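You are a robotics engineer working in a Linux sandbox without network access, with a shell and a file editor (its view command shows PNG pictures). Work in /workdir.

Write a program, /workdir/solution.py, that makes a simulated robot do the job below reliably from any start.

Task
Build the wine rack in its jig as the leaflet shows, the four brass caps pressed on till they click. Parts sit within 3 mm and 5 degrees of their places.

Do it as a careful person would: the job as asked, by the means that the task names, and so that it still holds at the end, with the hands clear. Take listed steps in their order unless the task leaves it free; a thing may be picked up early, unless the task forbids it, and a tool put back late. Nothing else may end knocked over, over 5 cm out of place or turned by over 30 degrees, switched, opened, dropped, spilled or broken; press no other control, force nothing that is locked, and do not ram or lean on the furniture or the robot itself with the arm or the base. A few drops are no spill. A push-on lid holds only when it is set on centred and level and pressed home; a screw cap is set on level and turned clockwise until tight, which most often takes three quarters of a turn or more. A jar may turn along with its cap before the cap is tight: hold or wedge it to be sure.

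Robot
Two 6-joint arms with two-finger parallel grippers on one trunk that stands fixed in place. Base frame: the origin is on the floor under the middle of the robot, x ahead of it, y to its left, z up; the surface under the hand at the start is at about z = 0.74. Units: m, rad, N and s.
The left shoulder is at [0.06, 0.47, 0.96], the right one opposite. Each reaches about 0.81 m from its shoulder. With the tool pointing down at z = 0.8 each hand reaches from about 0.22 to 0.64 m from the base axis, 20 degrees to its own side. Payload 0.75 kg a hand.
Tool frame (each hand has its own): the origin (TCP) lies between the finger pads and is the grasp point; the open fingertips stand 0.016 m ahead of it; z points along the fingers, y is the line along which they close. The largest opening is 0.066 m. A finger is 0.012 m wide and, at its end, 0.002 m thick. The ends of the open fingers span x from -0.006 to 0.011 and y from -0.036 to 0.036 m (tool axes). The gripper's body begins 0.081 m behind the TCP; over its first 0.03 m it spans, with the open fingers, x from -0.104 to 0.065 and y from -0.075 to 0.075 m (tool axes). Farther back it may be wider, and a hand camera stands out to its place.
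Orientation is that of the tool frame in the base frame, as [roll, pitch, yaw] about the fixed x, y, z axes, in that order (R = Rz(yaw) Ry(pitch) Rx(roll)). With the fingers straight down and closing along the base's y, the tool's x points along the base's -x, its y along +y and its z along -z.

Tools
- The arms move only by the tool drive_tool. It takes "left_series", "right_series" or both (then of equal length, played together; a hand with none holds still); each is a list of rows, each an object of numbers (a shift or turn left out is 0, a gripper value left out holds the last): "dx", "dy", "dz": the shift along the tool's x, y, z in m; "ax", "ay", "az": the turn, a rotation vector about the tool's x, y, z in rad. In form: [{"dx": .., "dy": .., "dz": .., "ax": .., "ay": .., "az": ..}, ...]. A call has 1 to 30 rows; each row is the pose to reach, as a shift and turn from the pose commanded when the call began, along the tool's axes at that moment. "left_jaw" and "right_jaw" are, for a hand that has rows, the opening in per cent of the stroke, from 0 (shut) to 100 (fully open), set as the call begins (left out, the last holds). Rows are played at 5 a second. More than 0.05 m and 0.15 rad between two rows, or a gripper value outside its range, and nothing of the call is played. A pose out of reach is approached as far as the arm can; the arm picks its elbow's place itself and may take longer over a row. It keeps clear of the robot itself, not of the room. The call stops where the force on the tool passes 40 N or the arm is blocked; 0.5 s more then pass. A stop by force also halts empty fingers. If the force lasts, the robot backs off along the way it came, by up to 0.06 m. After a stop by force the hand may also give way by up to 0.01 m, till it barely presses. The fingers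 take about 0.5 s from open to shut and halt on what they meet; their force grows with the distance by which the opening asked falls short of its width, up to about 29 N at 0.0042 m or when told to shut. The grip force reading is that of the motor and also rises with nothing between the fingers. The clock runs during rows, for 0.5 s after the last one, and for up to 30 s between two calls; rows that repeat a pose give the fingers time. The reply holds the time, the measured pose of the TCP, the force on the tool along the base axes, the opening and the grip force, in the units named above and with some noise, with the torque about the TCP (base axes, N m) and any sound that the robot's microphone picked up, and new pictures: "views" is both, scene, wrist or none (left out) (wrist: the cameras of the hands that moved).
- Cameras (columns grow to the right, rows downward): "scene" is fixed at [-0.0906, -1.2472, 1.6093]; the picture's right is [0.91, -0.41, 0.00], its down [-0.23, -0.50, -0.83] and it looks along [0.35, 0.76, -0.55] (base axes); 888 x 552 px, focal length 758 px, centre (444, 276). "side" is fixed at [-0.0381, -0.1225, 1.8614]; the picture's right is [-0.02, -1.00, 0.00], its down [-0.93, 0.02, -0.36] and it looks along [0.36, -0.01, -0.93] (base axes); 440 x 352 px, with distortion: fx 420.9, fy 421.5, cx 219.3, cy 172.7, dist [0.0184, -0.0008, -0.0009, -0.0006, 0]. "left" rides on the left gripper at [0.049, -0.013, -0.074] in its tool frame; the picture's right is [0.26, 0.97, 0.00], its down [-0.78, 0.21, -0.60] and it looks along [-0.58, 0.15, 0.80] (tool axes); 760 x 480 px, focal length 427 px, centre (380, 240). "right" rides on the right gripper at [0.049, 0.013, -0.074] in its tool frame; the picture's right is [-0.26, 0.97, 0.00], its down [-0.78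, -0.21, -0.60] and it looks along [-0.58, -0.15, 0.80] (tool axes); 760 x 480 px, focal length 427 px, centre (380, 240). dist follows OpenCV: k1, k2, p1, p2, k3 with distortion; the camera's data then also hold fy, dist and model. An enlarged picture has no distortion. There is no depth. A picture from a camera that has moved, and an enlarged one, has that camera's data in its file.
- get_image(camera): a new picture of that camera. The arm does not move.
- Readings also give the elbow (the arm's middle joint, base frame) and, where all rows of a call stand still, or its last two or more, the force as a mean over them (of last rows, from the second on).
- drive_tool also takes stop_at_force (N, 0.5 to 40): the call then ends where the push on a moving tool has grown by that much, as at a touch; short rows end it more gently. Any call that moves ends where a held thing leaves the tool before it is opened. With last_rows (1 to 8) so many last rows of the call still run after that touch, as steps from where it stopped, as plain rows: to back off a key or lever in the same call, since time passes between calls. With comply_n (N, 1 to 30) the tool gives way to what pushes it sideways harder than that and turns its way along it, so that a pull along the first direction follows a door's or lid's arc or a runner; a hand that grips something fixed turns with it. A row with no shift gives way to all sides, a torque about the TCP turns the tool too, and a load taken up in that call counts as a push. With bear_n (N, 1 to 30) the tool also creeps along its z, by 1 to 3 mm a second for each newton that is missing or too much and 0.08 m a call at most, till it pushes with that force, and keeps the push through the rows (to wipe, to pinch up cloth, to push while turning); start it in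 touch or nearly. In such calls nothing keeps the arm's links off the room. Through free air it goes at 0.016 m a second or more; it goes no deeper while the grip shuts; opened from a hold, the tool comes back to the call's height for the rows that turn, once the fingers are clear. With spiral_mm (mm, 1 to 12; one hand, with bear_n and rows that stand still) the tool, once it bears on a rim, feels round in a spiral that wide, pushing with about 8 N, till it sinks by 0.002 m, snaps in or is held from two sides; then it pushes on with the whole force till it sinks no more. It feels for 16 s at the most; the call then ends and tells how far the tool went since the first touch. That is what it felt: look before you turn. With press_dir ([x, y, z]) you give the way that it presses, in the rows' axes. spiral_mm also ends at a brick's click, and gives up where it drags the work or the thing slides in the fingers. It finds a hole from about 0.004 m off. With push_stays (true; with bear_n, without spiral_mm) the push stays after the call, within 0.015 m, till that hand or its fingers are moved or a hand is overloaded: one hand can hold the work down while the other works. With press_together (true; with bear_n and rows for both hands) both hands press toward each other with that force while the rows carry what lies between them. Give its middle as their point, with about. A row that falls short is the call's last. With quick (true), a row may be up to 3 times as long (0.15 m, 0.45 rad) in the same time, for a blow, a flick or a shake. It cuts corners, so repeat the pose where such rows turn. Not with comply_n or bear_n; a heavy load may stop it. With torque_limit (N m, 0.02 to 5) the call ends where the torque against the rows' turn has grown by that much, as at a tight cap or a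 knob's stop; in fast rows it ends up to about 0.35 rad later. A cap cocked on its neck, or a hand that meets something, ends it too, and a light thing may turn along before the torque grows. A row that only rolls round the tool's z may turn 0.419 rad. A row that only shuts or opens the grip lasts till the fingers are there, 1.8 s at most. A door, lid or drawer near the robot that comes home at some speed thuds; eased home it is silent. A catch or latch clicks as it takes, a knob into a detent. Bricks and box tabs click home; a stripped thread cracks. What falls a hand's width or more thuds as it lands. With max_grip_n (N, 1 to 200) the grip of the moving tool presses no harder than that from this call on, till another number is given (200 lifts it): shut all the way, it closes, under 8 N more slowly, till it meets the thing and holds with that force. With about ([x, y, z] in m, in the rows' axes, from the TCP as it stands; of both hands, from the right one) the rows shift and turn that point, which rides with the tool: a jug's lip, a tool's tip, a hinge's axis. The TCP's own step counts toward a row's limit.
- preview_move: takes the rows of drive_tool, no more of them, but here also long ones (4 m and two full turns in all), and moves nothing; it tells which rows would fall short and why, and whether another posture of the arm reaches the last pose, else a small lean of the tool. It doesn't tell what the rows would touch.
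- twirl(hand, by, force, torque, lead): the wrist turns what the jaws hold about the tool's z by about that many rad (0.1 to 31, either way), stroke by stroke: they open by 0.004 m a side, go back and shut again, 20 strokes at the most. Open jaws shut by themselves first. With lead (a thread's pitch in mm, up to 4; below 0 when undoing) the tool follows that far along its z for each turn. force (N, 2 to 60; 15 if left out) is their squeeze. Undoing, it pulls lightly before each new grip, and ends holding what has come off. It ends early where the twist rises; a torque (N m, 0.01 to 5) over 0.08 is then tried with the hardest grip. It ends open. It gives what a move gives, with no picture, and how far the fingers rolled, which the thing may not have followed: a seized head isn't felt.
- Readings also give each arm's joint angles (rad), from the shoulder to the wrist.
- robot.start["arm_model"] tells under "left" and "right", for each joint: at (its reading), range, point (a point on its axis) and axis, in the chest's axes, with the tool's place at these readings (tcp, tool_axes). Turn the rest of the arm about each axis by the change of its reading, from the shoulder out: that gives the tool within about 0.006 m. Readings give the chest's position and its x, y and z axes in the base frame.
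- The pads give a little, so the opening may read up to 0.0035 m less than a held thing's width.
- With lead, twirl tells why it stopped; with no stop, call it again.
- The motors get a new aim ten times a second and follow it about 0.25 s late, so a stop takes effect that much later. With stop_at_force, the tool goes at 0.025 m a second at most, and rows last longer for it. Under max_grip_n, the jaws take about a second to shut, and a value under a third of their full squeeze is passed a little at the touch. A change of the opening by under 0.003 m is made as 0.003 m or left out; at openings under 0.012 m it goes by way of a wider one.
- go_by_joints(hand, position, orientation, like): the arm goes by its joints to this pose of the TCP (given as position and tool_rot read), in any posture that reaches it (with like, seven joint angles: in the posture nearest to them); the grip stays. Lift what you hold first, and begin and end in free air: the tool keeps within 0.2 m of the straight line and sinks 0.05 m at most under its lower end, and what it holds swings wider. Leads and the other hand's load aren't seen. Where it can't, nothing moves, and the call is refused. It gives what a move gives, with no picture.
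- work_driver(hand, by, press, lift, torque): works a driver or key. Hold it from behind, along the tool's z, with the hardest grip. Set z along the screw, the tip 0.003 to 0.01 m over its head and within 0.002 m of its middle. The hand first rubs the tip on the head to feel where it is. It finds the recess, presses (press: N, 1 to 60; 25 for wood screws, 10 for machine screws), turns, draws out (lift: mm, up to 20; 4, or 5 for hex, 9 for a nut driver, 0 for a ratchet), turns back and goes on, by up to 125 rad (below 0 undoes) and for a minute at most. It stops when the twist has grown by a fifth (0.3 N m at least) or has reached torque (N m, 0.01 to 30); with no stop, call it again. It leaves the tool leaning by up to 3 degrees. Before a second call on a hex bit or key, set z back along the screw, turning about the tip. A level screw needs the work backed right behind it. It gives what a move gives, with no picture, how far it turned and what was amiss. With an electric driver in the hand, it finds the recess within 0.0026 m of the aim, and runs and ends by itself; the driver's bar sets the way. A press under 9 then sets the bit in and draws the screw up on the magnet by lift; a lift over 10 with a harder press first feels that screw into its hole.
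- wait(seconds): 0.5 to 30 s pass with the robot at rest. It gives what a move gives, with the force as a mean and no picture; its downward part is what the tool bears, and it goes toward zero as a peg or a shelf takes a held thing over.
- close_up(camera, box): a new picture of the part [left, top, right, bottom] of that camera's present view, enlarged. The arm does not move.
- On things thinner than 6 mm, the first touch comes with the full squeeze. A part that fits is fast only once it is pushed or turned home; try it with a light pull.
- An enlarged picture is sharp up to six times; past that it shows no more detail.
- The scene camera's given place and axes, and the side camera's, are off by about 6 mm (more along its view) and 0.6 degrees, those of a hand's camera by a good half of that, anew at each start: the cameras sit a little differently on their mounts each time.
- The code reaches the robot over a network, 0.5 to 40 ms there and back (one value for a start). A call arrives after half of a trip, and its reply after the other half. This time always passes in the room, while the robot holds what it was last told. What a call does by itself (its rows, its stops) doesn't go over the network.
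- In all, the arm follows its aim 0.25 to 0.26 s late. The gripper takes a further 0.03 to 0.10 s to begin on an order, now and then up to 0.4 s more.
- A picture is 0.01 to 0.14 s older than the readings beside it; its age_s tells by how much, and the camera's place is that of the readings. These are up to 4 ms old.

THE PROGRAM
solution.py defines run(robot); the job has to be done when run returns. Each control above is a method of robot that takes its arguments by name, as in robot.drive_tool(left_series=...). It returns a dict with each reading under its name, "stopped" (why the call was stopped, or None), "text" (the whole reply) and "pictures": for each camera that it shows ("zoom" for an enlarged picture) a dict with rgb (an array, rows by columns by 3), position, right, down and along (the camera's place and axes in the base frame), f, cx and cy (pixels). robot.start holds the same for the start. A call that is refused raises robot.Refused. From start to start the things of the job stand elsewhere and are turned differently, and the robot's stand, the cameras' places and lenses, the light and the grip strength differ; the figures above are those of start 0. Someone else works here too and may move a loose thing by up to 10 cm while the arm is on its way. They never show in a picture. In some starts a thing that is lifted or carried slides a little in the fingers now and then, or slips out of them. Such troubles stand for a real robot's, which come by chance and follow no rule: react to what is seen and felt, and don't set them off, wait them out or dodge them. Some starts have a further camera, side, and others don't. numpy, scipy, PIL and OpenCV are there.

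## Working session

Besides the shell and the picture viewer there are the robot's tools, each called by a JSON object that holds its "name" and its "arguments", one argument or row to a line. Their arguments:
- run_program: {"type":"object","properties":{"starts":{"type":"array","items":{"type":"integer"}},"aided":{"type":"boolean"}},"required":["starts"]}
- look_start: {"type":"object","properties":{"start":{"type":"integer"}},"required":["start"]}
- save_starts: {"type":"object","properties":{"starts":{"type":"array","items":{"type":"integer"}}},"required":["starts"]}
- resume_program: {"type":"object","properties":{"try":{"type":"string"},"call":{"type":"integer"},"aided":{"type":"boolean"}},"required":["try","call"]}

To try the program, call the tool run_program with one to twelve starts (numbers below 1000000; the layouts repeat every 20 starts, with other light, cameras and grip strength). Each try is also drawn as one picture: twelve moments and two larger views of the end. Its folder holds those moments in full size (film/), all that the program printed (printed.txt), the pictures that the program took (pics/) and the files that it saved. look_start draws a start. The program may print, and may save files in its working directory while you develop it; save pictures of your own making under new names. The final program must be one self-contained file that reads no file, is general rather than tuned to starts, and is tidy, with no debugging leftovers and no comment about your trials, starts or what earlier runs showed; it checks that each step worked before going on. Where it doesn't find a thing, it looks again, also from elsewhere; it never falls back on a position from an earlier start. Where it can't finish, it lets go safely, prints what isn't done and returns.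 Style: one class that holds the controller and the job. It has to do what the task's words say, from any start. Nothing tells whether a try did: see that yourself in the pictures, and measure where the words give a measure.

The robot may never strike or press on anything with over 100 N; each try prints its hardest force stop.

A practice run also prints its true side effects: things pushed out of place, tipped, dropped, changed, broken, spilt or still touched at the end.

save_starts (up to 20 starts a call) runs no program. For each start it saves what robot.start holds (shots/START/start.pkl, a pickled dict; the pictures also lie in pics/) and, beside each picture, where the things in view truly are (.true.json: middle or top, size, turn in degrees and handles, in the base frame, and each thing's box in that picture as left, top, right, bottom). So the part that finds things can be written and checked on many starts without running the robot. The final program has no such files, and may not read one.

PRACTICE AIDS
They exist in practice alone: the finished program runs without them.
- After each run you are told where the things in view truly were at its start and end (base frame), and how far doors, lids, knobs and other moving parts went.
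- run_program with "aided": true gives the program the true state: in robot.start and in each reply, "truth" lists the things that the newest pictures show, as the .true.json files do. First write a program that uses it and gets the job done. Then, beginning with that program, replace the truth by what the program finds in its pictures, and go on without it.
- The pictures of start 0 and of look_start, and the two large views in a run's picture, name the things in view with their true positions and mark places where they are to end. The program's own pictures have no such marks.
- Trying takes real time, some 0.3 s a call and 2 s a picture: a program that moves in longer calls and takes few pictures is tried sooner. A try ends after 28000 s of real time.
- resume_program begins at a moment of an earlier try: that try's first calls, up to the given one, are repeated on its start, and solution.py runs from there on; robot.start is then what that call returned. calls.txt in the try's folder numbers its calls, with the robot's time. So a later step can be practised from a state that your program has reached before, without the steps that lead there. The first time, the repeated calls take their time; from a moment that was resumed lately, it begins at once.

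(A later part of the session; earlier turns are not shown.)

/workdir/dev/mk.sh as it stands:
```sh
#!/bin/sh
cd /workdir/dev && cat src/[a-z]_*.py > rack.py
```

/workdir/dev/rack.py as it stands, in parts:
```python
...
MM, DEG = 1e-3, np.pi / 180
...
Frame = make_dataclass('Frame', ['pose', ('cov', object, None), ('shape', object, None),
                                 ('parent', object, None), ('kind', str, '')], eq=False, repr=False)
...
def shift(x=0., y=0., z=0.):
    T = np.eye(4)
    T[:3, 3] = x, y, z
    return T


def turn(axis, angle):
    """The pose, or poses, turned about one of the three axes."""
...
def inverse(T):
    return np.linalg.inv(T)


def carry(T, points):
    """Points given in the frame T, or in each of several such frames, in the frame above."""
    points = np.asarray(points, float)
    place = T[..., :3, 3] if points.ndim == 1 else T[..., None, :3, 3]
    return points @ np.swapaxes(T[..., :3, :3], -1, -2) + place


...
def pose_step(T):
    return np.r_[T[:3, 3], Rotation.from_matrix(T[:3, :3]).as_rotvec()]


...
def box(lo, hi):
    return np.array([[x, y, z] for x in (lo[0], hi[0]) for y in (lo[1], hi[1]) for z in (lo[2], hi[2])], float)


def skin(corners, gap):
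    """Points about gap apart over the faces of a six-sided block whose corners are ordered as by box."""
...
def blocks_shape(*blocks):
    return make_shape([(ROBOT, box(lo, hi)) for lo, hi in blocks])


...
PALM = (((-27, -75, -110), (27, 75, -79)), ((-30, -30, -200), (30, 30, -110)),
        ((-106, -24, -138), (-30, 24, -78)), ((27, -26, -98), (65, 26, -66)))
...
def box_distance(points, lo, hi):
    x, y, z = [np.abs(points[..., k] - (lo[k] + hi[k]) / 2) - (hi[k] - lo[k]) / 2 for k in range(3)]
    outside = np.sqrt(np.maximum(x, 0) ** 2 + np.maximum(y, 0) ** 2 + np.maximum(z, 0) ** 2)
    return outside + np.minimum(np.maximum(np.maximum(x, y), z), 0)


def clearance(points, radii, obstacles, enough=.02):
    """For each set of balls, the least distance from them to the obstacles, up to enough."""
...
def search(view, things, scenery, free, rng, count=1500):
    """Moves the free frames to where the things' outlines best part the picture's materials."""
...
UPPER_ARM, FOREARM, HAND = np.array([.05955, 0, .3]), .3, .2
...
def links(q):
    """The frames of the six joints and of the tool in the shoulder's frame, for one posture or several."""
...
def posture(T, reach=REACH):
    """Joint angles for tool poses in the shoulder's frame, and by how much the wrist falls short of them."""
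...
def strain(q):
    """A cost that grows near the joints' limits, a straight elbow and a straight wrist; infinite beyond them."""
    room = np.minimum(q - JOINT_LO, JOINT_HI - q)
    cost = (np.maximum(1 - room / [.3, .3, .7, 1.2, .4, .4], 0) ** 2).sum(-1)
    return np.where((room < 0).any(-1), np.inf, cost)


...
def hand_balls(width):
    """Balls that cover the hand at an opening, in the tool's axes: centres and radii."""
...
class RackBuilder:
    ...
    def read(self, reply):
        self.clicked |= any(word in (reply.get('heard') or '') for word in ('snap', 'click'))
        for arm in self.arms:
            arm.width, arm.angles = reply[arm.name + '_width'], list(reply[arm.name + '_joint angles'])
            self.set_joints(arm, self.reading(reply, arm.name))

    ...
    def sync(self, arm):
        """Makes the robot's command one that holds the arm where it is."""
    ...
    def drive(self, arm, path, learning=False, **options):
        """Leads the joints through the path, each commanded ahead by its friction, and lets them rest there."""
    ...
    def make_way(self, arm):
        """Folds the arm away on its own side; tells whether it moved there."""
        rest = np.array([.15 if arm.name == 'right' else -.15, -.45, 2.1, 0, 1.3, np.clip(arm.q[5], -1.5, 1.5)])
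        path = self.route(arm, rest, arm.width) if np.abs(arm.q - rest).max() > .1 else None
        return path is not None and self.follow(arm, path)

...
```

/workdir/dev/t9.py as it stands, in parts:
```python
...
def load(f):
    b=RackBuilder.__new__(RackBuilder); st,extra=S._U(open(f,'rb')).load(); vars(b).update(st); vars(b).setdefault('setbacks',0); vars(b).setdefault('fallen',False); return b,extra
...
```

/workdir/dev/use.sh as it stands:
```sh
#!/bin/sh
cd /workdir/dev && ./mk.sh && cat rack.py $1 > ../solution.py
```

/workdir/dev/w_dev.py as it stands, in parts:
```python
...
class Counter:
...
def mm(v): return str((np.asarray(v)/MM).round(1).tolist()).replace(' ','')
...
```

```bash
cd /workdir/dev; python3 - <<'E'
from t9 import *
A=pickle.load(open('../runs/024_start41/all.pkl','rb'))
for n,name,w,k,r,c in A:
    if n==737:
        print(r['text']); print(r.keys()); print(np.array([list(x.values()) for x in k['right_series']]).round(3))
    if n==738: print(r['text'][800:]); print(np.array([list(x.values()) for x in k['right_series']]).round(3))
E
```

```text
time: 1244.8
left_position: [0.3962, 0.1443, 1.0055]
left_tool_rot: [-2.101, -0.574, 2.97]
left_contact_force: [1.2, -0.4, 0.1]
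left_wrist_torque: [-0.03, 0.01, 0.0]
left_width: 0.0298
left_grip_force: 0.0
left_joint angles: [0.375, 0.417, 0.0, 1.564, 1.127, 1.489, 0.229]
left_elbow: [0.2239, 0.4051, 1.2098]
right_position: [0.2871, -0.07, 0.79]
right_tool_rot: [3.14, -0.642, -0.949]
right_contact_force: [-2.6, -11.7, 0.9]
right_wrist_torque: [0.36, 0.01, 0.14]
right_width: 0.0204
right_grip_force: 33.0
right_joint angles: [1.264, 0.867, 0.0, 1.26, -0.503, 1.452, -0.754]
right_elbow: [0.1411, -0.2149, 1.1079]
right hand out of reach, approached as far as the arm can: row 1 (row 1: the arm would meet the robot's body; short by 0.008 m and 0.017 rad)
right joints allow a turn about the tool's z of: [3.665, 0.0]
chest position: [-0.0, -0.0001, 0.9601]
chest axes: [[1.0, 0.0, 0.0], [0.0, 1.0, 0.0], [0.0, 0.0, 1.0]]
dict_keys(['stopped', 'text', 'time', 'left_position', 'left_tool_rot', 'left_contact_force', 'left_wrist_torque', 'left_width', 'left_grip_force', 'left_joint angles', 'left_elbow', 'right_position', 'right_tool_rot', 'right_contact_force', 'right_wrist_torque', 'right_width', 'right_grip_force', 'right_joint angles', 'right_elbow', 'right hand out of reach, approached as far as the arm can', "right joints allow a turn about the tool's z of", 'chest position', 'chest axes'])
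[[-0.006 -0.002 -0.008 -0.003  0.005 -0.01 ]
 [-0.006 -0.004 -0.035 -0.003  0.007 -0.006]
 [-0.005 -0.005 -0.062 -0.004  0.006 -0.002]
 [ 0.004 -0.009 -0.084  0.02  -0.01   0.006]
 [ 0.014 -0.013 -0.106  0.044 -0.025  0.015]
 [ 0.031 -0.021 -0.13   0.086 -0.032  0.007]
 [ 0.048 -0.027 -0.154  0.126 -0.037  0.002]
 [ 0.067 -0.032 -0.177  0.164 -0.041 -0.001]
 [ 0.087 -0.034 -0.199  0.201 -0.045 -0.002]
 [ 0.108 -0.035 -0.221  0.236 -0.047 -0.001]
 [ 0.13  -0.035 -0.242  0.269 -0.05   0.002]
 [ 0.152 -0.032 -0.262  0.3   -0.052  0.007]
 [ 0.175 -0.028 -0.281  0.328 -0.054  0.014]
 [ 0.199 -0.022 -0.298  0.355 -0.057  0.022]
 [ 0.222 -0.014 -0.314  0.38  -0.06   0.031]
 [ 0.246 -0.005 -0.329  0.403 -0.065  0.041]
 [ 0.27   0.005 -0.342  0.424 -0.07   0.053]
 [ 0.28  -0.011 -0.329  0.425 -0.059 -0.04 ]
 [ 0.292 -0.024 -0.319  0.435 -0.053 -0.123]
 [ 0.305 -0.037 -0.309  0.446 -0.047 -0.205]]
]]
heard: pop
stops so far: 1, the hardest at 42 N
stopped in row 10 (right hand): the force on the tool passed its limit at 42 N (the readings are from after the stop); the commanded pose is now the measured one
[[ 0.015 -0.003  0.013  0.011 -0.009 -0.08 ]
 [ 0.031 -0.006  0.026  0.024 -0.016 -0.158]
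 [ 0.047 -0.007  0.038  0.038 -0.021 -0.235]
 [ 0.064 -0.008  0.051  0.054 -0.023 -0.31 ]
 [ 0.081 -0.007  0.062  0.07  -0.022 -0.384]
 [ 0.098 -0.006  0.074  0.087 -0.019 -0.457]
 [ 0.115 -0.004  0.085  0.104 -0.012 -0.529]
 [ 0.133 -0.001  0.095  0.12  -0.002 -0.599]
 [ 0.138 -0.001  0.11   0.125  0.009 -0.633]
 [ 0.129 -0.003  0.129  0.117  0.02  -0.626]
 [ 0.119 -0.003  0.149  0.114  0.027 -0.628]
 [ 0.107 -0.001  0.168  0.115  0.031 -0.632]
 [ 0.093  0.003  0.187  0.118  0.031 -0.636]
 [ 0.078  0.009  0.205  0.123  0.029 -0.642]
 [ 0.062  0.017  0.223  0.131  0.022 -0.648]
 [ 0.045  0.027  0.24   0.14   0.012 -0.654]
 [ 0.026  0.04   0.256  0.152 -0.003 -0.661]
 [ 0.016  0.034  0.297  0.138 -0.015 -0.672]
 [ 0.013  0.031  0.326  0.139 -0.016 -0.674]
 [ 0.009  0.031  0.355  0.14  -0.019 -0.676]]
```

```bash
cd /workdir/dev; cat > a42.py <<'E'
import pickle,glob,collections,numpy as np,re
keys=collections.Counter()
for f in sorted(glob.glob('../runs/0[12]*/all.pkl')):
    try: A=pickle.load(open(f,'rb'))
    except Exception as e: continue
    for row in A:
        n,name,w,k,r=row[:5]
        for a in r: keys[a]+=1
        for a in r:
            if 'reach' in a or 'short' in a:
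                h='left' if 'left' in a else 'right'
                print(f[8:-8],n,name,len(k.get(h+'_series',[])),h,r[a][:130],r[h+'_position'],np.round(r[h+'_joint angles'],2).tolist())
print(keys)
E
python3 a42.py | cut -c1-330 | tail -60
```

```text
019_start1 280 drive_tool 10 right row 8 (row 8: the arm would meet the robot's body; short by 0.009 m and 0.0 rad) [0.31, -0.1308, 0.8815] [1.34, 0.71, 0.0, 1.55, -0.96, 1.65, -0.78]
019_start16 97 drive_tool 3 right row 1 (row 1: joint 2 at its end (1 is at the shoulder); short by 0.004 m and 0.017 rad) [0.5708, -0.048, 0.773] [0.55, 1.23, 0.0, 0.55, 0.56, 1.08, 1.94]
019_start16 116 drive_tool 6 right row 2 (row 2: joint 2 at its end (1 is at the shoulder); short by 0.007 m and 0.017 rad) [0.5714, -0.0495, 0.7818] [0.55, 1.23, 0.0, 0.52, 0.56, 1.12, 1.96]
024_start41 729 drive_tool 20 right row 17 (row 17: the arm would meet the robot's body; short by 0.013 m and 0.0 rad) [0.2854, -0.0684, 0.8045] [1.27, 0.85, 0.0, 1.25, -0.5, 1.49, -0.77]
024_start41 737 drive_tool 20 right row 1 (row 1: the arm would meet the robot's body; short by 0.008 m and 0.017 rad) [0.2871, -0.07, 0.79] [1.26, 0.87, 0.0, 1.26, -0.5, 1.45, -0.75]
Counter({'stopped': 39563, 'text': 39563, 'time': 26019, 'left_position': 26019, 'left_tool_rot': 26019, 'left_contact_force': 26019, 'left_wrist_torque': 26019, 'left_width': 26019, 'left_grip_force': 26019, 'left_joint angles': 26019, 'left_elbow': 26019, 'right_position': 26019, 'right_tool_rot': 26019, 'right_contact_force':
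```

```bash
cd /workdir/dev; cat > a43.py <<'E'
from t9 import *
for q in([1.34, 0.71, 1.55, -0.96, 1.65, -0.78],[1.27, 0.85, 1.25, -0.5, 1.49, -0.77],[1.26, 0.87, 1.26, -0.5, 1.45, -0.75]):
    F=[shift(.06,-.47,.96)@T for T in links(np.array(q))]
    pts=[F[2][:3,3],F[3][:3,3],carry(F[6],[0,0,-.1]),F[6][:3,3]]
    print([ (p.round(3).tolist(),round(np.hypot(*p[:2]),3)) for p in pts])
# the nearest approach in all moves that went well
import glob
rows=[]
for f in sorted(glob.glob('../runs/02[014]*/drives.pkl')):
    for d in pickle.load(open(f,'rb')):
        s=1 if d[1]=='left' else -1
        F=links(d[3]); w=F[3][:,:3,3]+[.06,s*.47,.96]; e=F[2][:,:3,3]+[.06,s*.47,.96]; t=F[6][:,:3,3]+[.06,s*.47,.96]
        k=np.hypot(w[:,0],w[:,1]).argmin()
        rows.append((np.hypot(*w[k,:2]),f[8:19],d[0],w[k].round(3),t[k].round(3),d[3][k].round(2)))
rows.sort(key=lambda r:r[0])
for r in rows[:25]: print('%.3f'%r[0],*r[1:])
E
python3 a43.py; cat w_id.py | head -30
```

```text
[([0.115, -0.236, 1.149], np.float64(0.262)), ([0.168, -0.01, 0.958], np.float64(0.168)), ([0.238, -0.07, 0.919], np.float64(0.248)), ([0.308, -0.13, 0.88], np.float64(0.334))]
[([0.138, -0.217, 1.113], np.float64(0.258)), ([0.215, 0.03, 0.962], np.float64(0.217)), ([0.25, -0.02, 0.882], np.float64(0.251)), ([0.284, -0.069, 0.803], np.float64(0.293))]
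[([0.142, -0.215, 1.108], np.float64(0.258)), ([0.22, 0.027, 0.949], np.float64(0.221)), ([0.254, -0.022, 0.869], np.float64(0.255)), ([0.288, -0.071, 0.788], np.float64(0.297))]
0.003 024_start46 689 [ 0.    -0.003  1.2  ] [ 0.124 -0.026  1.044] [-1.7   0.42  1.18  0.68  1.51 -1.42]
0.008 021_start22 671 [ 0.008 -0.001  1.177] [0.137 0.066 1.04 ] [ 1.68  0.41  1.28 -0.8   1.22  2.36]
0.016 024_start46 652 [-0.016  0.004  1.309] [ 0.117 -0.015  1.161] [-1.73  0.49  0.69  0.77  1.87 -1.28]
0.023 020_start21 941 [ 0.022 -0.008  1.319] [ 0.205 -0.054  1.254] [-1.65  0.58  0.5   1.2   1.59  2.88]
0.025 021_start22 647 [0.024 0.008 1.143] [0.152 0.075 1.005] [ 1.65  0.46  1.32 -0.82  1.14  2.4 ]
0.028 021_start22 126 [0.028 0.001 1.223] [0.151 0.017 1.066] [ 1.64  0.4   1.13 -0.67  1.56  1.55]
0.028 021_start27 664 [ 0.028 -0.004  1.323] [ 0.161 -0.073  1.191] [-1.64  0.56  0.52  0.76  1.62 -1.86]
0.030 021_start22 155 [ 0.028 -0.009  1.107] [0.149 0.005 0.948] [ 1.64  0.43  1.48 -0.69  1.28  1.81]
0.038 024_start47 657 [0.038 0.001 1.227] [ 0.144 -0.083  1.08 ] [-1.62  0.39  1.14  0.63  1.2  -1.38]
0.040 024_start47 621 [0.039 0.007 1.219] [ 0.143 -0.076  1.07 ] [-1.62  0.37  1.2   0.63  1.17 -1.39]
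0.040 021_start29 383 [0.039 0.005 1.163] [0.194 0.001 1.036] [ 1.61  0.43  1.29 -0.88  1.53 -0.49]
0.040 021_start29 362 [0.04  0.004 1.062] [ 0.194 -0.002  0.936] [ 1.61  0.53  1.48 -0.91  1.36 -0.27]
0.041 021_start27 368 [0.041 0.005 1.165] [ 0.194 -0.006  1.037] [ 1.61  0.43  1.29 -0.87  1.56 -0.44]
0.042 021_start27 348 [0.041 0.004 1.066] [ 0.195 -0.01   0.939] [ 1.61  0.52  1.48 -0.89  1.4  -0.22]
0.042 021_start27 628 [ 0.027 -0.031  1.285] [ 0.16  -0.101  1.153] [-1.64  0.65  0.51  0.75  1.56 -1.91]
0.054 021_start29 147 [0.046 0.029 1.161] [ 0.175 -0.025  1.018] [-1.6   0.31  1.48  0.79  1.16 -1.15]
0.055 020_start25 350 [ 0.028 -0.047  1.076] [ 0.198 -0.062  0.972] [ 1.65  0.36  1.71 -1.02  1.44 -0.41]
0.055 020_start26 331 [ 0.027 -0.048  1.08 ] [ 0.196 -0.06   0.975] [ 1.65  0.35  1.71 -1.01  1.43 -0.43]
0.059 021_start29 130 [0.046 0.036 1.116] [ 0.173 -0.02   0.972] [-1.6   0.33  1.6   0.83  1.05 -1.25]
0.059 020_start26 311 [ 0.027 -0.052  1.037] [ 0.197 -0.066  0.931] [ 1.65  0.41  1.78 -1.03  1.37 -0.32]
0.061 020_start25 332 [ 0.03  -0.053  1.033] [ 0.2   -0.067  0.929] [ 1.64  0.42  1.78 -1.04  1.37 -0.31]
0.061 020_start21 903 [ 0.019 -0.058  1.242] [ 0.203 -0.103  1.178] [-1.65  0.75  0.48  1.21  1.54  2.9 ]
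0.068 024_start42 195 [ 0.057 -0.036  1.1  ] [ 0.2   -0.081  0.968] [-1.58  0.59  1.24  0.89  1.18 -2.33]
0.068 024_start42 177 [ 0.058 -0.036  1.039] [ 0.201 -0.081  0.907] [-1.58  0.66  1.32  0.95  1.09 -2.47]
0.068 024_start47 329 [0.068 0.008 1.084] [ 0.207 -0.009  0.941] [ 1.55  0.51  1.43 -0.79  1.38 -0.01]

import pickle, time, sys
sys.path.insert(0,'/workdir/dev'); import kin
class Dev(RackBuilder):
    def run(self):
        log=[]
        def note(arm,aims,r): log.append((arm.name,'A',np.array(aims),arm.q.copy(),kin.qread(r,arm.name),r['time'],r[arm.name+'_contact_force'],r[arm.name+'_wrist_torque']))
        def do(arm,aims,**k): note(arm,aims,self.play(arm,aims,**k))
        def go(arm,aim,like=True):
            T=arm.shoulder@links(aim)[6]; arm.aim=aim; s=aim*([-1,1,1,-1,1,-1] if arm.name=='left' else 1)
            r=self.robot.go_by_joints(hand=arm.name,position=T[:3,3].tolist(),orientation=Rotation.from_matrix(T[:3,:3]).as_euler('xyz').tolist(),**(dict(like=np.insert(s,2,0).tolist()) if like else {}))
            self.read(r); note(arm,[aim],r)
        for arm,side in zip(self.arms[:1],(1,)):
            self.make_way(self.other(arm))
            goal=shift(0,side*.1,.2)@turn(2,1)@turn(1,np.pi-.3)
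            q,short=self.joints_for(arm,goal); self.travel(arm,q,.03)
            c=FRICTION.mean(0); h=(FRICTION[1]-FRICTION[0])/2; a0=arm.q+c; n=lambda:self.rng.normal(size=6)*1e-4
            for k in range(15): go(arm,a0+n())
            for k in range(15): go(arm,a0+n(),False)
            for k in range(15): do(arm,[arm.aim])
            for k in range(15): do(arm,[a0+n()])
            for k in range(15): do(arm,[a0+n()]*5)
            for k in range(30): go(arm,a0+np.maximum(h-.006,0)+k*.001)
            for k in range(30): go(arm,a0+.024-np.maximum(h-.006,0)-k*.001)
            for k in range(12): go(arm,a0+.04*(k//2%2))
        pickle.dump(log,open('id.pkl','wb'))
def run(robot): Dev(robot).run()
```

```bash
cd /workdir/dev; cat > w_prev.py <<'E'

import pickle
class Dev(RackBuilder):
    def run(self):
        log=[]; rng=self.rng
        for arm in self.arms:
            self.make_way(arm)
        for arm,side in zip(self.arms,(1,-1)):
            base=np.array([-side*.9,.3,1.3,0,1.4,0]); self.drive(arm,np.linspace(arm.q,base,20)); self.sync(arm)
            n=0
            while n<450:
                p=rng.uniform([.1,-.25,.76],[.36,.55,.98])*[1,side,1]
                T=shift(*p)@turn(2,rng.uniform(-np.pi,np.pi))@turn(1,rng.uniform(0,1.1))@turn(2,rng.uniform(-np.pi,np.pi))@turn(1,np.pi)
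                q,short=posture(inverse(arm.shoulder)@T)
                if short>0 or strain(q)>1.5: continue
                q1=posture(inverse(arm.shoulder)@shift(.1,0,.12)@T)[0]
                if strain(q1)>2.5: continue
                n+=1
                path=np.r_[np.linspace(arm.aim,q1,11)[1:],np.linspace(q1,q,21)[1:]]
                poses=inverse(links(arm.aim)[6])@links(path)[6]
                series=[dict(zip(('dx','dy','dz','ax','ay','az'),pose_step(T).tolist())) for T in poses]
                try: r=self.robot.preview_move(**{arm.name+'_series':series}); text=r['text']
                except self.robot.Refused as e: text='REFUSED '+str(e)
                log.append((arm.name,path,text))
                if n<4: print(text[:600])
            self.make_way(arm)
        pickle.dump(log,open('prev.pkl','wb'))
def run(robot): Dev(robot).run()
E
./use.sh w_prev.py
```

```text
(no output)
```

{"name": "run_program", "arguments": {
  "starts": [41]
}}

```text
start 41: the program ran to its end; ended at 56 s after 916 calls; force stops 0; side effects: none; picture: runs/025_start41/film.png
truly, at the start (base frame, m): oak rail middle [0.315, 0.161, 0.749], turned -94.0 degrees; oak rail middle [0.397, -0.435, 0.749], turned -88.0 degrees; oak cross bar middle [0.484, -0.424, 0.749], turned -88.0 degrees; oak cross bar middle [0.432, 0.197, 0.749], turned -92.0 degrees; dark cross bar middle [0.548, 0.226, 0.749], turned -83.0 degrees; dark key bar middle [0.649, -0.436, 0.749], turned -79.0 degrees; oak rail middle [0.376, 0.181, 0.749], turned -83.0 degrees; oak rail middle [0.315, -0.416, 0.749], turned -96.0 degrees; oak cross bar middle [0.438, -0.384, 0.749], turned -90.0 degrees; oak cross bar middle [0.488, 0.202, 0.749], turned -88.0 degrees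; dark cross bar middle [0.554, -0.359, 0.749], turned -102.0 degrees; dark key bar middle [0.6, 0.213, 0.749], turned -91.0 degrees; oak post middle [0.648, 0.09, 0.819], turned 90.0 degrees; oak post middle [0.648, 0.04, 0.819], turned 90.0 degrees; oak post middle [0.648, -0.01, 0.819], turned 90.0 degrees; oak post middle [0.648, -0.06, 0.819], turned 90.0 degrees
truly, at the end (base frame, m): oak rail middle [0.315, 0.161, 0.749], turned -94.0 degrees; oak rail middle [0.397, -0.435, 0.749], turned -88.0 degrees; oak cross bar middle [0.484, -0.424, 0.749], turned -88.0 degrees; oak cross bar middle [0.432, 0.197, 0.749], turned -92.0 degrees; dark cross bar middle [0.548, 0.226, 0.749], turned -83.0 degrees; dark key bar middle [0.649, -0.436, 0.749], turned -79.0 degrees; oak rail middle [0.376, 0.181, 0.749], turned -83.0 degrees; oak rail middle [0.315, -0.416, 0.749], turned -96.0 degrees; oak cross bar middle [0.438, -0.384, 0.749], turned -90.0 degrees; oak cross bar middle [0.488, 0.202, 0.749], turned -88.0 degrees; dark cross bar middle [0.554, -0.359, 0.749], turned -102.0 degrees; dark key bar middle [0.6, 0.213, 0.749], turned -91.0 degrees; oak post middle [0.648, 0.09, 0.819], turned 90.0 degrees; oak post middle [0.648, 0.04, 0.819], turned 90.0 degrees; oak post middle [0.648, -0.01, 0.819], turned 90.0 degrees; oak post middle [0.648, -0.06, 0.819], turned 90.0 degrees
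left hand would fall short: row 9, 10, 11, 12, 13, 14, 15, 16, 17, 18, 19, 20, 21, 22, 23, 24, 25, 26, 27, 28, 29, 30 (row 9: joint 6 at its end (1 is at the shoulder); short by 0.003 m and 0.681 rad; another posture of the arm reaches the last pose)
every row is in reach
every row is in reach
every row is in reach
every row is in reach
every row is in reach
```

```bash
cd /workdir/dev; ./use.sh w_dev.py; cat > a44.py <<'E'
from t9 import *
import re,collections
L=pickle.load(open('../runs/025_start41/prev.pkl','rb'))
print(collections.Counter(re.sub(r'[\d.]+','',re.sub(r'short by.*','',t.split('(row')[-1]))[:70] for _,_,t in L))
for name,path,t in L:
    if 'body' in t:
        k=int(re.search(r'\(row (\d+)',t)[1])-1; s=1 if name=='left' else -1
        F=[shift(.06,s*.47,.96)@T for T in links(path[k])]
        print(name[0],k,'elbow',mm(F[2][:3,3]),'wrist',mm(F[3][:3,3]),'tcp',mm(F[6][:3,3]),'x',F[6][:3,0].round(1),path[k].round(1),re.search(r'short by ([\d.]+)',t)[1])
E
python3 a44.py | cut -c1-200 | head -70
```

```text
Counter({'every row is in reach': 636, " : the arm would meet the robot's body; ": 216, ' : joint  at its end ( is at the shoulder); ': 45, ' : the arm is stretched; ': 2, " : the arm can't take that 
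l 23 elbow [100.0,290.7,1204.5] wrist [155.5,42.0,1046.2] tcp [162.9,42.2,846.4] x [-1.  0. -0.] [-1.4  0.4  1.7  0.   1.  -1.3] 0.009
l 18 elbow [111.7,305.9,1212.9] wrist [156.6,163.5,952.7] tcp [256.5,279.9,824.4] x [ 0.9 -0.3  0.4] [-1.3  0.4  2.2  0.8  1.2  1.5] 0.003
l 24 elbow [112.0,329.1,1226.5] wrist [142.9,245.2,940.1] tcp [253.9,377.7,839.5] x [-0.8  0.2 -0.6] [-1.2  0.3  2.5  0.9  1.2 -2.1] 0.006
l 26 elbow [112.6,337.7,1230.7] wrist [196.5,126.6,1034.8] tcp [210.6,88.3,839.0] x [-0.4 -0.9  0.1] [-1.2  0.3  2.  -0.   0.7 -2.3] 0.009
l 20 elbow [85.6,506.2,1262.6] wrist [183.3,644.6,1015.0] tcp [204.6,481.0,901.8] x [-0.5 -0.5  0.7] [ 1.  -0.1  2.6 -0.6  1.4  0.3] 0.008
l 29 elbow [100.9,344.9,1236.1] wrist [173.8,122.1,1048.9] tcp [172.5,138.2,849.6] x [-0.1 -1.  -0.1] [-1.3  0.2  2.   0.   1.  -2.7] 0.005
l 17 elbow [131.9,377.1,1242.4] wrist [190.0,302.0,957.8] tcp [221.6,463.8,844.6] x [-1.   0.1 -0.1] [-0.9  0.2  2.6  0.7  1.2 -1.5] 0.004
l 29 elbow [59.2,448.2,1265.1] wrist [66.3,637.0,1032.1] tcp [170.1,546.3,887.2] x [-0.8 -0.  -0.6] [ 1.5 -0.3  2.7 -0.6  1.3  2. ] 0.008
l 25 elbow [120.2,192.3,1073.2] wrist [183.1,-98.2,1033.0] tcp [211.1,-160.5,845.0] x [-0.5 -0.8  0.2] [-1.4  1.   0.7  0.1  1.1 -2.4] 0.006
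l 22 elbow [124.0,283.9,1194.2] wrist [199.5,64.5,1004.0] tcp [200.2,4.2,813.3] x [ 0.9 -0.4  0.1] [-1.2  0.5  1.8 -0.2  0.6  2.4] 0.007
l 20 elbow [106.8,376.0,1247.3] wrist [195.5,198.0,1022.6] tcp [191.4,196.4,822.7] x [-1.   0.1  0. ] [-1.1  0.2  2.3 -0.   0.7 -1. ] 0.005
l 24 elbow [60.3,313.1,1222.6] wrist [60.8,91.8,1020.0] tcp [176.1,48.2,862.5] x [-0.2  0.9 -0.4] [-1.6  0.3  2.   0.9  0.8 -1. ] 0.008
l 25 elbow [86.6,194.9,1091.0] wrist [112.3,-71.3,955.1] tcp [261.5,-22.4,831.2] x [-0.6 -0.  -0.8] [-1.5  0.9  1.1  0.9  1.4 -1.9] 0.008
l 16 elbow [196.2,230.6,1093.0] wrist [333.4,-10.4,978.6] tcp [167.5,23.0,872.0] x [-0.3 -0.9  0.2] [-1.1  0.9  1.  -0.7  1.9 -2.1] 0.003
l 26 elbow [83.8,199.3,1100.3] wrist [109.0,-87.5,1015.7] tcp [205.4,-44.2,845.9] x [ 0.8 -0.6  0.3] [-1.5  0.9  1.   0.5  1.5  2.1] 0.007
l 25 elbow [140.2,227.9,1128.8] wrist [228.4,-38.6,1022.9] tcp [206.7,-9.5,826.2] x [-0.9  0.4  0.2] [-1.3  0.8  1.1 -0.1  1.4 -0.8] 0.004
l 26 elbow [138.7,387.8,1243.9] wrist [266.4,254.6,1007.4] tcp [217.8,247.0,813.5] x [-0.4 -0.9  0.1] [-0.8  0.2  2.3 -0.3  0.8 -1.7] 0.004
l 23 elbow [109.2,495.7,1260.8] wrist [251.8,570.1,1007.5] tcp [214.4,555.4,811.6] x [-0.6  0.8  0.1] [ 0.5 -0.   2.6  0.   0.8  1.3] 0.006
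l 17 elbow [130.7,379.9,1243.6] wrist [225.0,259.7,985.4] tcp [167.5,414.0,871.9] x [ 0.9  0.1 -0.3] [-0.9  0.2  2.4  0.3  1.5  2.1] 0.005
l 29 elbow [72.0,399.5,1257.4] wrist [107.7,190.0,1045.6] tcp [120.8,202.0,846.4] x [0.8 0.5 0.1] [-1.4  0.   2.3  0.1  0.8  1.1] 0.011
l 23 elbow [149.1,267.1,1170.8] wrist [245.7,47.0,991.4] tcp [220.2,127.1,810.0] x [0.5 0.8 0.3] [-1.2  0.6  1.6  0.   1.4  0.9] 0.005
l 25 elbow [52.8,462.9,1265.7] wrist [210.9,619.0,1064.1] tcp [185.6,515.1,895.2] x [-0.7  0.6 -0.3] [ 0.8 -0.2  2.5 -0.3  1.3  1.7] 0.007
l 22 elbow [191.0,299.4,1177.5] wrist [280.4,182.9,915.9] tcp [220.0,27.0,806.2] x [-0.6 -0.3  0.7] [-0.9  0.6  2.  -1.7  0.8 -0.1] 0.006
l 28 elbow [141.7,256.0,1162.7] wrist [237.1,6.2,1026.8] tcp [124.0,19.2,862.4] x [-0.4 -0.9  0.2] [-1.2  0.7  1.4 -0.5  1.4 -2.1] 0.009
l 19 elbow [115.9,298.8,1207.2] wrist [188.0,78.0,1017.3] tcp [161.0,-38.1,856.7] x [-0.7  0.6 -0.3] [-1.3  0.4  1.8 -0.8  0.4  0.2] 0.006
l 25 elbow [103.7,334.3,1230.6] wrist [157.8,166.0,988.2] tcp [209.4,189.2,796.3] x [1.  0.  0.3] [-1.3  0.3  2.2  0.4  0.7  1.5] 0.004
l 28 elbow [128.7,248.4,1159.3] wrist [195.7,32.7,961.9] tcp [242.5,-7.8,771.8] x [ 0.7 -0.6  0.3] [-1.3  0.7  1.6  0.3  0.6  2.4] 0.01
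l 27 elbow [126.6,411.0,1252.6] wrist [268.4,285.4,1019.9] tcp [146.1,253.0,865.1] x [-0.4  0.9  0.1] [-0.7  0.1  2.4 -0.6  1.2  0.8] 0.009
l 28 elbow [102.3,407.5,1256.4] wrist [210.9,247.0,1027.5] tcp [157.1,371.4,880.4] x [-0.8 -0.6 -0.2] [-1.   0.1  2.4  0.1  1.4 -1.7] 0.006
l 28 elbow [165.4,395.3,1237.2] wrist [296.7,302.2,984.1] tcp [152.8,269.6,849.0] x [-0.7  0.   0.7] [-0.6  0.2  2.3 -0.6  1.3 -0.3] 0.009
l 25 elbow [120.2,233.5,1144.3] wrist [186.0,-24.9,1006.8] tcp [230.2,-81.7,820.2] x [ 0.6  0.8 -0.1] [-1.3  0.7  1.3  0.2  0.8  0.7] 0.008
l 20 elbow [71.2,386.0,1253.9] wrist [95.7,202.1,1018.1] tcp [207.5,229.2,854.5] x [-0.4  0.9 -0.1] [-1.4  0.1  2.4  0.8  0.9 -0.9] 0.007
l 22 elbow [132.4,482.8,1256.9] wrist [317.1,515.6,1022.7] tcp [191.2,491.3,869.2] x [-0.7 -0.4  0.6] [ 0.2  0.   2.4 -0.   1.4 -0.3] 0.01
l 23 elbow [113.9,363.3,1241.5] wrist [191.1,210.5,995.1] tcp [148.7,364.7,874.9] x [-0.8 -0.5 -0.3] [-1.1  0.2  2.3  0.2  1.5 -1.9] 0.006
l 27 elbow [89.3,294.8,1209.0] wrist [131.2,44.4,1049.3] tcp [151.5,69.8,852.0] x [-0.8 -0.6 -0.2] [-1.4  0.4  1.7  0.1  1.1 -2.2] 0.005
l 28 elbow [6.8,618.4,1222.1] wrist [100.6,356.6,1109.6] tcp [137.8,368.5,913.4] x [0.4 0.9 0.1] [-1.2 -0.7  2.7  0.2  1.2  0.7] 0.008
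l 27 elbow [116.9,324.1,1222.7] wrist [194.6,125.1,1012.0] tcp [228.8,98.3,816.8] x [-0.6 -0.8 -0. ] [-1.2  0.3  2.   0.2  0.6 -2.2] 0.006
l 20 elbow [111.9,289.5,1201.4] wrist [182.4,44.4,1043.3] tcp [196.3,-14.2,852.6] x [ 0.   1.  -0.3] [-1.3  0.5  1.7 -0.   0.7  0.3] 0.005
l 25 elbow [140.4,338.0,1223.9] wrist [246.2,164.5,1003.3] tcp [220.5,120.1,810.0] x [-0.5  0.9 -0.1] [-1.   0.3  2.1 -0.4  0.7  0.3] 0.005
l 25 elbow [154.3,336.2,1218.3] wrist [205.1,264.2,931.6] tcp [322.2,357.3,798.8] x [0.6 0.3 0.7] [-1.   0.4  2.5  1.3  0.9  0.5] 0.004
l 27 elbow [111.9,241.9,1157.1] wrist [174.3,-32.2,1052.4] tcp [139.5,6.5,859.3] x [-0.9 -0.4  0.1] [-1.3  0.7  1.3 -0.1  1.4 -1.8] 0.003
l 26 elbow [140.3,423.6,1251.4] wrist [294.1,334.7,1009.7] tcp [163.6,308.4,860.5] x [-0.3 -0.9  0.4] [-0.5  0.1  2.4 -0.5  1.3 -1.3] 0.004
l 21 elbow [124.7,274.2,1185.9] wrist [208.1,21.8,1046.8] tcp [172.0,66.3,855.2] x [ 1.  -0.1 -0.2] [-1.3  0.5  1.5 -0.1  1.4  2.1] 0.007
l 28 elbow [148.2,349.0,1226.7] wrist [229.1,238.0,960.0] tcp [224.7,159.0,776.3] x [ 0.9  0.4 -0.2] [-0.9  0.3  2.4 -1.   0.3  2.7] 0.006
l 20 elbow [54.1,439.6,1264.3] wrist [22.8,279.4,1012.6] tcp [143.2,304.1,854.8] x [0.7 0.4 0.6] [-1.8 -0.1  2.7  0.7  1.   0.3] 0.003
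l 23 elbow [189.2,282.5,1164.2] wrist [316.7,97.3,965.7] tcp [209.3,148.9,805.0] x [ 0.2 -0.9 -0.4] [-1.   0.6  1.7 -0.3  1.4 -2.7] 0.01
l 16 elbow [88.3,204.0,1108.2] wrist [117.9,-73.5,998.1] tcp [188.8,46.7,854.9] x [-0.2 -0.7 -0.7] [-1.5  0.9  1.1  0.4  1.8 -2.7] 0.004
l 29 elbow [188.3,423.0,1233.6] wrist [288.0,386.5,953.0] tcp [192.2,260.2,831.2] x [-0.9  0.3  0.4] [-0.4  0.3  2.5 -1.1  1.1  0.6] 0.007
l 14 elbow [87.2,400.9,1256.7] wrist [165.6,201.2,1047.0] tcp [194.2,219.7,849.9] x [-0.9 -0.5 -0.2] [-1.2  0.   2.3  0.2  0.8 -1.8] 0.005
l 27 elbow [89.2,431.7,1262.0] wrist [207.8,276.1,1034.7] tcp [178.3,183.9,859.6] x [ 0.9  0.4 -0.3] [-0.9 -0.   2.5 -0.8  0.6  2.4] 0.01
l 21 elbow [164.3,321.0,1205.9] wrist [265.5,176.4,963.3] tcp [151.2,312.9,872.2] x [ 0.8  0.4 -0.4] [-1.   0.4  2.1 -0.1  1.7  1.9] 0.006
l 14 elbow [87.7,588.0,1240.8] wrist [111.0,687.3,958.7] tcp [207.8,542.2,860.8] x [-0.9 -0.3 -0.4] [ 1.3  0.2  2.6 -0.7  1.3  1.8] 0.006
l 22 elbow [97.8,324.2,1226.2] wrist [157.8,93.3,1044.3] tcp [178.2,9.1,864.1] x [ 1.   0.3 -0. ] [-1.3  0.3  1.9 -0.   0.5  1.6] 0.004
l 29 elbow [40.2,632.6,1218.3] wrist [74.3,352.1,1117.3] tcp [116.1,409.1,930.2] x [ 0.9 -0.5  0.1] [-1.4 -0.8  2.7  0.2  1.5  2.1] 0.008
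l 29 elbow [134.3,188.0,1052.0] wrist [210.6,-101.3,1029.4] tcp [212.1,-97.3,829.4] x [0.5 0.9 0. ] [-1.3  1.1  0.6  0.   1.5  0.8] 0.008
l 27 elbow [130.0,317.0,1215.4] wrist [223.7,112.3,1017.1] tcp [200.9,194.4,836.1] x [0.6 0.7 0.3] [-1.1  0.4  1.9  0.1  1.3  1.1] 0.006
l 26 elbow [132.5,276.2,1185.2] wrist [204.3,84.5,965.8] tcp [295.1,85.2,787.7] x [ 0.8 -0.5  0.4] [-1.2  0.5  1.8  0.7  0.7  1.9] 0.01
l 29 elbow [74.8,223.0,1139.7] wrist [91.1,-48.8,1013.8] tcp [111.1,-181.8,865.7] x [ 0.8 -0.3  0.4] [-1.5  0.7  1.3  0.2  0.4  2. ] 0.004
l 23 elbow [75.8,317.6,1224.7] wrist [100.7,77.2,1047.0] tcp [141.8,93.7,852.0] x [0.3 0.9 0.1] [-1.5  0.3  1.9  0.3  1.   0.3] 0.009
l 28 elbow [173.9,401.6,1235.5] wrist [324.8,311.0,992.6] tcp [199.3,343.8,840.4] x [-0.8  0.1  0.6] [-0.5  0.3  2.3 -0.2  1.3 -0.2] 0.004
l 29 elbow [-125.7,409.8,1195.5] wrist [155.0,500.8,1141.2] tcp [159.0,492.4,941.4] x [-0.5  0.8 -0. ] [ 0.3 -0.9  2.6 -0.   1.4  1.3] 0.005
l 22 elbow [59.3,327.7,1230.7] wrist [58.4,145.5,992.3] tcp [156.5,23.5,867.9] x [ 0.5  0.8 -0.4] [-1.6  0.3  2.2  1.8  0.5 -1.2] 0.009
l 21 elbow [115.4,301.0,1208.8] wrist [174.1,121.8,975.5] tcp [265.2,36.4,819.2] x [ 0.7  0.7 -0. ] [-1.3  0.4  2.   1.4  0.3 -0.2] 0.004
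l 18 elbow [50.5,189.0,1080.5] wrist [40.7,-101.3,1005.5] tcp [175.3,-56.2,864.6] x [ 0.6 -0.7  0.3] [-1.6  1.   0.9  0.7  1.6  2.2] 0.008
l 24 elbow [234.4,519.4,1206.4] wrist [300.9,538.3,914.4] tcp [209.8,405.9,795.5] x [-0.6  0.7 -0.4] [ 0.3  0.4  2.5 -0.6  1.1  1.9] 0.008
l 21 elbow [104.7,230.2,1144.5] wrist [149.4,-9.2,969.3] tcp [255.8,64.1,816.6] x [-0.4 -0.7 -0.6] [-1.4  0.7  1.5  0.7  1.3 -2.6] 0.009
l 15 elbow [95.6,195.1,1089.3] wrist [130.8,-77.2,968.5] tcp [271.5,-6.7,845.0] x [-0.4  0.9  0.1] [-1.4  0.9  1.   0.8  1.6 -0.4] 0.004
l 22 elbow [231.9,537.0,1203.9] wrist [347.7,582.1,930.9] tcp [207.2,518.2,803.7] x [ 0.4 -0.9  0. ] [ 0.4  0.5  2.3 -0.   1.3 -1.5] 0.006
l 23 elbow [60.4,262.8,1185.0] wrist [60.8,41.5,982.5] tcp [192.7,134.4,864.2] x [-0.6  0.8 -0. ] [-1.6  0.5  1.8  0.7  1.5 -0.9] 0.009
```

```bash
cd /workdir/dev; cat > a45.py <<'E'
from t9 import *
import re,collections
from scipy.optimize import minimize
L=pickle.load(open('../runs/025_start41/prev.pkl','rb'))
ok,bad,sh=[],[],[]
for name,path,t in L:
    m=re.search(r'\(row (\d+)',t); k=int(m[1])-1 if m else 30
    P=path*([-1,1,1,-1,1,-1] if name=='left' else 1)   # as the right arm
    ok+=list(P[max(k-2,0):k])
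    if 'body' in t: bad.append(P[k]); sh.append(float(re.search(r'short by ([\d.]+)',t)[1]))
bad+=[[1.34, 0.71, 1.55, -0.96, 1.65, -0.78],[1.27, 0.85, 1.25, -0.5, 1.49, -0.77]]; sh+=[0,0]
ok,bad=np.array(ok),np.array(bad); print(len(ok),len(bad))
pickle.dump((ok,bad),open('body.pkl','wb'))
S0=shift(.06,-.47,.96)
base=Frame(S0,shape=blocks_shape(((-300, -550, -400), (115, 1490, -127)),((-70, -70, -127), (70, 70, 30))))
def mine(q,w=.03):
    F=[S0@T for T in links(q)]; p,r=hand_balls(w)
    fa=carry(F[3], np.outer(np.linspace(-FOREARM, 0, 9), [1, 0, 0]))
    return clearance(np.concatenate([carry(F[6],p),fa],1),np.r_[r,np.full(9,.042)],[base],.1)
a,b=mine(ok),mine(bad)
print('bad',np.percentile(b,[0,10,50,90,97,100]).round(3),b[-2:]); 
for th in(0,.01,.02,.03,.04,.05): print(th,'bad passed',(b>th).sum(),'ok refused',(a<th).sum())
for k in np.argsort(-b)[:12]:
    F=[S0@T for T in links(bad[k])]; print(b[k].round(3),bad[k].round(2),'wrist',mm(F[3][:3,3]),'tcp',mm(F[6][:3,3]),'x',F[6][:3,0].round(1),'y',F[6][:3,1].round(1))
E
python3 a45.py
```

```text
1800 218
bad [-0.025 -0.012  0.005  0.013  0.016  0.027] [-0.00530769 -0.00416037]
0 bad passed 144 ok refused 103
0.01 bad passed 51 ok refused 225
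0.02 bad passed 2 ok refused 462
0.03 bad passed 0 ok refused 672
0.04 bad passed 0 ok refused 773
0.05 bad passed 0 ok refused 885
0.027 [-0.18  0.05  2.42  0.01  1.37  0.32] wrist [317.1,-515.6,1022.7] tcp [191.2,-491.3,869.2] x [-0.7  0.4  0.6] y [ 0.4  0.9 -0.2]
0.025 [-0.04 -0.16  2.53  0.32  1.24 -2.29] wrist [279.5,-478.0,1050.8] tcp [197.3,-416.2,879.2] x [ 0.4 -0.8 -0.5] y [-0.8 -0.5  0.2]
0.018 [ 0.3   0.08  2.43  0.04  1.45 -2.84] wrist [308.8,-394.1,1013.2] tcp [167.2,-429.9,876.6] x [ 0.7 -0.1 -0.7] y [ 0.1 -1.   0.2]
0.018 [0.36 0.15 2.39 0.05 1.41 0.23] wrist [315.6,-372.8,1001.6] tcp [177.6,-414.6,863.0] x [-0.7 -0.   0.7] y [-0.2  1.  -0.1]
0.018 [ 1.1   0.21  2.33 -0.16  1.52  1.88] wrist [191.1,-210.5,995.1] tcp [148.7,-364.7,874.9] x [-0.8  0.5 -0.3] y [ 0.5  0.4 -0.7]
0.017 [1.05 0.93 1.04 0.74 1.89 2.12] wrist [333.4,10.4,978.6] tcp [167.5,-23.0,872.0] x [-0.3  0.9  0.2] y [ 0.4  0.4 -0.8]
0.017 [ 0.98  0.05  2.39 -0.13  1.44  1.72] wrist [210.9,-247.0,1027.5] tcp [157.1,-371.4,880.4] x [-0.8  0.6 -0.2] y [ 0.5  0.5 -0.7]
0.016 [ 1.6  -0.04  2.59 -1.4   0.67  0.55] wrist [54.1,-256.0,1012.5] tcp [174.9,-183.4,870.6] x [ 0.6 -0.8  0.1] y [-0.5 -0.5 -0.7]
0.015 [ 0.87  0.49  1.87  0.49  1.2  -0.96] wrist [321.1,-159.9,985.7] tcp [212.6,-153.6,817.9] x [-0. -1. -0.] y [-0.8  0.   0.5]
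0.015 [ 0.96  0.44  2.07  0.08  1.72 -1.94] wrist [265.5,-176.4,963.3] tcp [151.2,-312.9,872.2] x [ 0.8 -0.4 -0.4] y [ 0.  -0.6  0.8]
0.015 [ 0.91  0.19  2.42 -0.25  1.48 -2.09] wrist [225.0,-259.7,985.4] tcp [167.5,-414.0,871.9] x [ 0.9 -0.1 -0.3] y [ 0.2 -0.6  0.8]
0.015 [-0.15 -0.02  2.66  0.63  0.94  1.33] wrist [254.8,-499.8,997.1] tcp [210.9,-396.4,831.6] x [0.4 0.8 0.4] y [ 0.9 -0.3 -0.4]
```

```bash
cd /workdir/dev; cat > a46.py <<'E'
from t9 import *
ok,bad=pickle.load(open('body.pkl','rb'))
S0=shift(.06,-.47,.96)
def parts(q,X=.175,Z=.833,w=.066):
    F=[S0@T for T in links(q)]; p,r=hand_balls(w)
    n=[len(skin(box(np.add(lo, 6), np.subtract(hi, 6)), 20)) for lo,hi in PALM]
    lab=np.r_[np.where(p[:len(p)-sum(n),2]>-.036,0,1),np.repeat([2,3,4,5],n),np.full(9,6)]
    fa=carry(F[3], np.outer(np.linspace(-FOREARM, 0, 9), [1, 0, 0]))
    P=np.concatenate([carry(F[6],p),fa],1); R=np.r_[r,np.full(9,.042)]
    d=box_distance(P,np.array([-1,-2,0]),np.array([X,2,Z]))-R
    col=(box_distance(P,np.array([-.01,-.54,0]),np.array([.13,-.40,.99]))-R).min(1)
    k=d.argmin(1); near=P[np.arange(len(q)),k]
    return np.array([d[:,lab==j].min(1) for j in range(7)]).T,near,col
names='tip knuckle palm wristcyl motor camera forearm'.split()
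db,nb,cb=parts(bad); do,no,co=parts(ok)
for j in range(7):
    for face,f in(('top',lambda n:n[:,0]<.175),('edge',lambda n:(n[:,0]>=.175)&(n[:,2]>.833)),('front',lambda n:n[:,2]<=.833)):
        ub=(db.argmin(1)==j)&f(nb)&(cb>.02); uo=(do.argmin(1)==j)&f(no)
        if ub.sum(): print(names[j],face,'bad',ub.sum(),mm(np.percentile(db[ub,j],[0,50,80,100])),'ok',uo.sum(),mm(np.percentile(do[uo,j],[0,5,20])) if uo.sum() else '')
print('column',(cb<=.02).sum(),mm(np.sort(cb[(cb<.05)&(db.min(1)>.012)])),'ok',mm(np.sort(co)[:10]))
print(db[-2:].round(3),nb[-2:])
E
python3 a46.py
```

```text
tip top bad 109 [-5.9,-0.3,2.2,37.1] ok 338 [2.5,5.7,10.9]
tip edge bad 8 [-2.4,2.4,2.8,29.2] ok 702 [-0.6,6.2,15.5]
tip front bad 78 [-5.9,-1.0,-0.1,4.0] ok 81 [2.1,3.8,6.1]
knuckle top bad 8 [-8.0,-5.5,-3.8,0.2] ok 11 [-0.7,0.1,3.6]
knuckle edge bad 1 [-0.3,-0.3,-0.3,-0.3] ok 215 [-2.1,5.4,36.3]
knuckle front bad 9 [-8.0,-4.4,-3.1,-1.1] ok 26 [-3.0,-2.3,3.3]
palm top bad 5 [-16.7,-2.2,-1.6,-0.1] ok 7 [-12.0,-7.4,3.9]
palm edge bad 3 [-9.7,-9.2,-7.0,-5.5] ok 76 [-6.6,-0.2,12.8]
palm front bad 3 [-16.7,-11.8,-10.2,-9.2] ok 5 [-5.5,8.3,49.8]
motor top bad 13 [-24.3,-14.0,-7.4,-5.1] ok 74 [-18.9,-11.3,0.8]
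motor edge bad 3 [-6.6,-5.8,-4.8,-4.2] ok 112 [-6.3,1.1,17.1]
motor front bad 13 [-24.3,-14.0,-8.6,1.2] ok 13 [-18.9,-15.5,-12.1]
camera top bad 4 [-15.3,-11.9,-10.2,-9.4] ok 14 [-8.8,-5.7,-0.8]
camera front bad 3 [-15.3,-12.9,-10.0,-8.0] ok 8 [-9.6,-7.8,6.7]
column 34 [-36.4,-29.0,-28.8,-27.0,-23.8,-23.4,-22.9,-22.9,-19.2,-17.7,-16.6,-15.9,-15.8,-13.9,-12.9,-10.3,-9.7,-6.4,-1.7,-1.4,1.3,3.2,3.4,7.7,8.1,12.9,17.9,24.3,30.1,31.5] ok [-31.8,-25.7,-25.7,-23.9,-23.7,-22.8,-22.1,-21.5,-21.3,-21.2]
[[ 0.08   0.066  0.054  0.064 -0.005  0.119  0.083]
 [ 0.043  0.027  0.017  0.049 -0.004  0.084  0.093]] [[ 0.17274753 -0.04109255  0.83969231]
 [ 0.18267453  0.0421872   0.83460042]]
```

```bash
cd /workdir/dev; cat > a47.py <<'E'
from t9 import *
import glob
exec(open('a46.py').read().split("names=")[0].split('\n',1)[1])
names='tip knuckle palm wristcyl motor camera forearm'.split()
for f in sorted(glob.glob('../runs/02[014]*/drives.pkl')):
    rows=[]
    for d in pickle.load(open(f,'rb')):
        P=d[3]*([-1,1,1,-1,1,-1] if d[1]=='left' else 1)
        if len(P)==0: continue
        dd,n,c=parts(P,w=.03); k=dd.min(1).argmin()
        if dd.min()<.008: rows.append((round(dd.min()/MM),d[0],names[dd[k].argmin()]))
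    if rows: print(f[8:19],len(rows),sorted(rows)[:5])
E
python3 a47.py
```

```text
020_start18 1 [(6, 395, 'motor')]
020_start24 3 [(6, 595, 'motor'), (6, 601, 'motor'), (7, 598, 'motor')]
020_start25 2 [(2, 318, 'motor'), (3, 314, 'motor')]
020_start26 5 [(4, 293, 'motor'), (4, 297, 'motor'), (6, 68, 'palm'), (7, 67, 'palm'), (7, 70, 'palm')]
020_start37 5 [(-4, 58, 'palm'), (-4, 61, 'palm'), (-1, 56, 'palm'), (6, 53, 'palm'), (6, 485, 'palm')]
021_start22 1 [(5, 118, 'palm')]
021_start27 1 [(6, 132, 'palm')]
021_start29 4 [(3, 464, 'palm'), (5, 338, 'motor'), (7, 342, 'motor'), (7, 466, 'palm')]
021_start30 4 [(6, 635, 'motor'), (6, 636, 'motor'), (6, 637, 'motor'), (7, 639, 'motor')]
024_start40 4 [(4, 477, 'palm'), (5, 478, 'palm'), (5, 480, 'palm'), (6, 476, 'palm')]
024_start41 5 [(-8, 729, 'motor'), (-8, 735, 'motor'), (-5, 732, 'motor'), (-5, 738, 'motor'), (0, 733, 'motor')]
024_start42 4 [(2, 473, 'palm'), (3, 475, 'palm'), (5, 471, 'palm'), (5, 472, 'palm')]
024_start44 3 [(4, 719, 'motor'), (5, 725, 'motor'), (6, 722, 'motor')]
024_start45 1 [(8, 445, 'palm')]
024_start46 3 [(4, 418, 'palm'), (5, 417, 'palm'), (5, 420, 'palm')]
024_start47 2 [(3, 128, 'palm'), (3, 129, 'palm')]
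```

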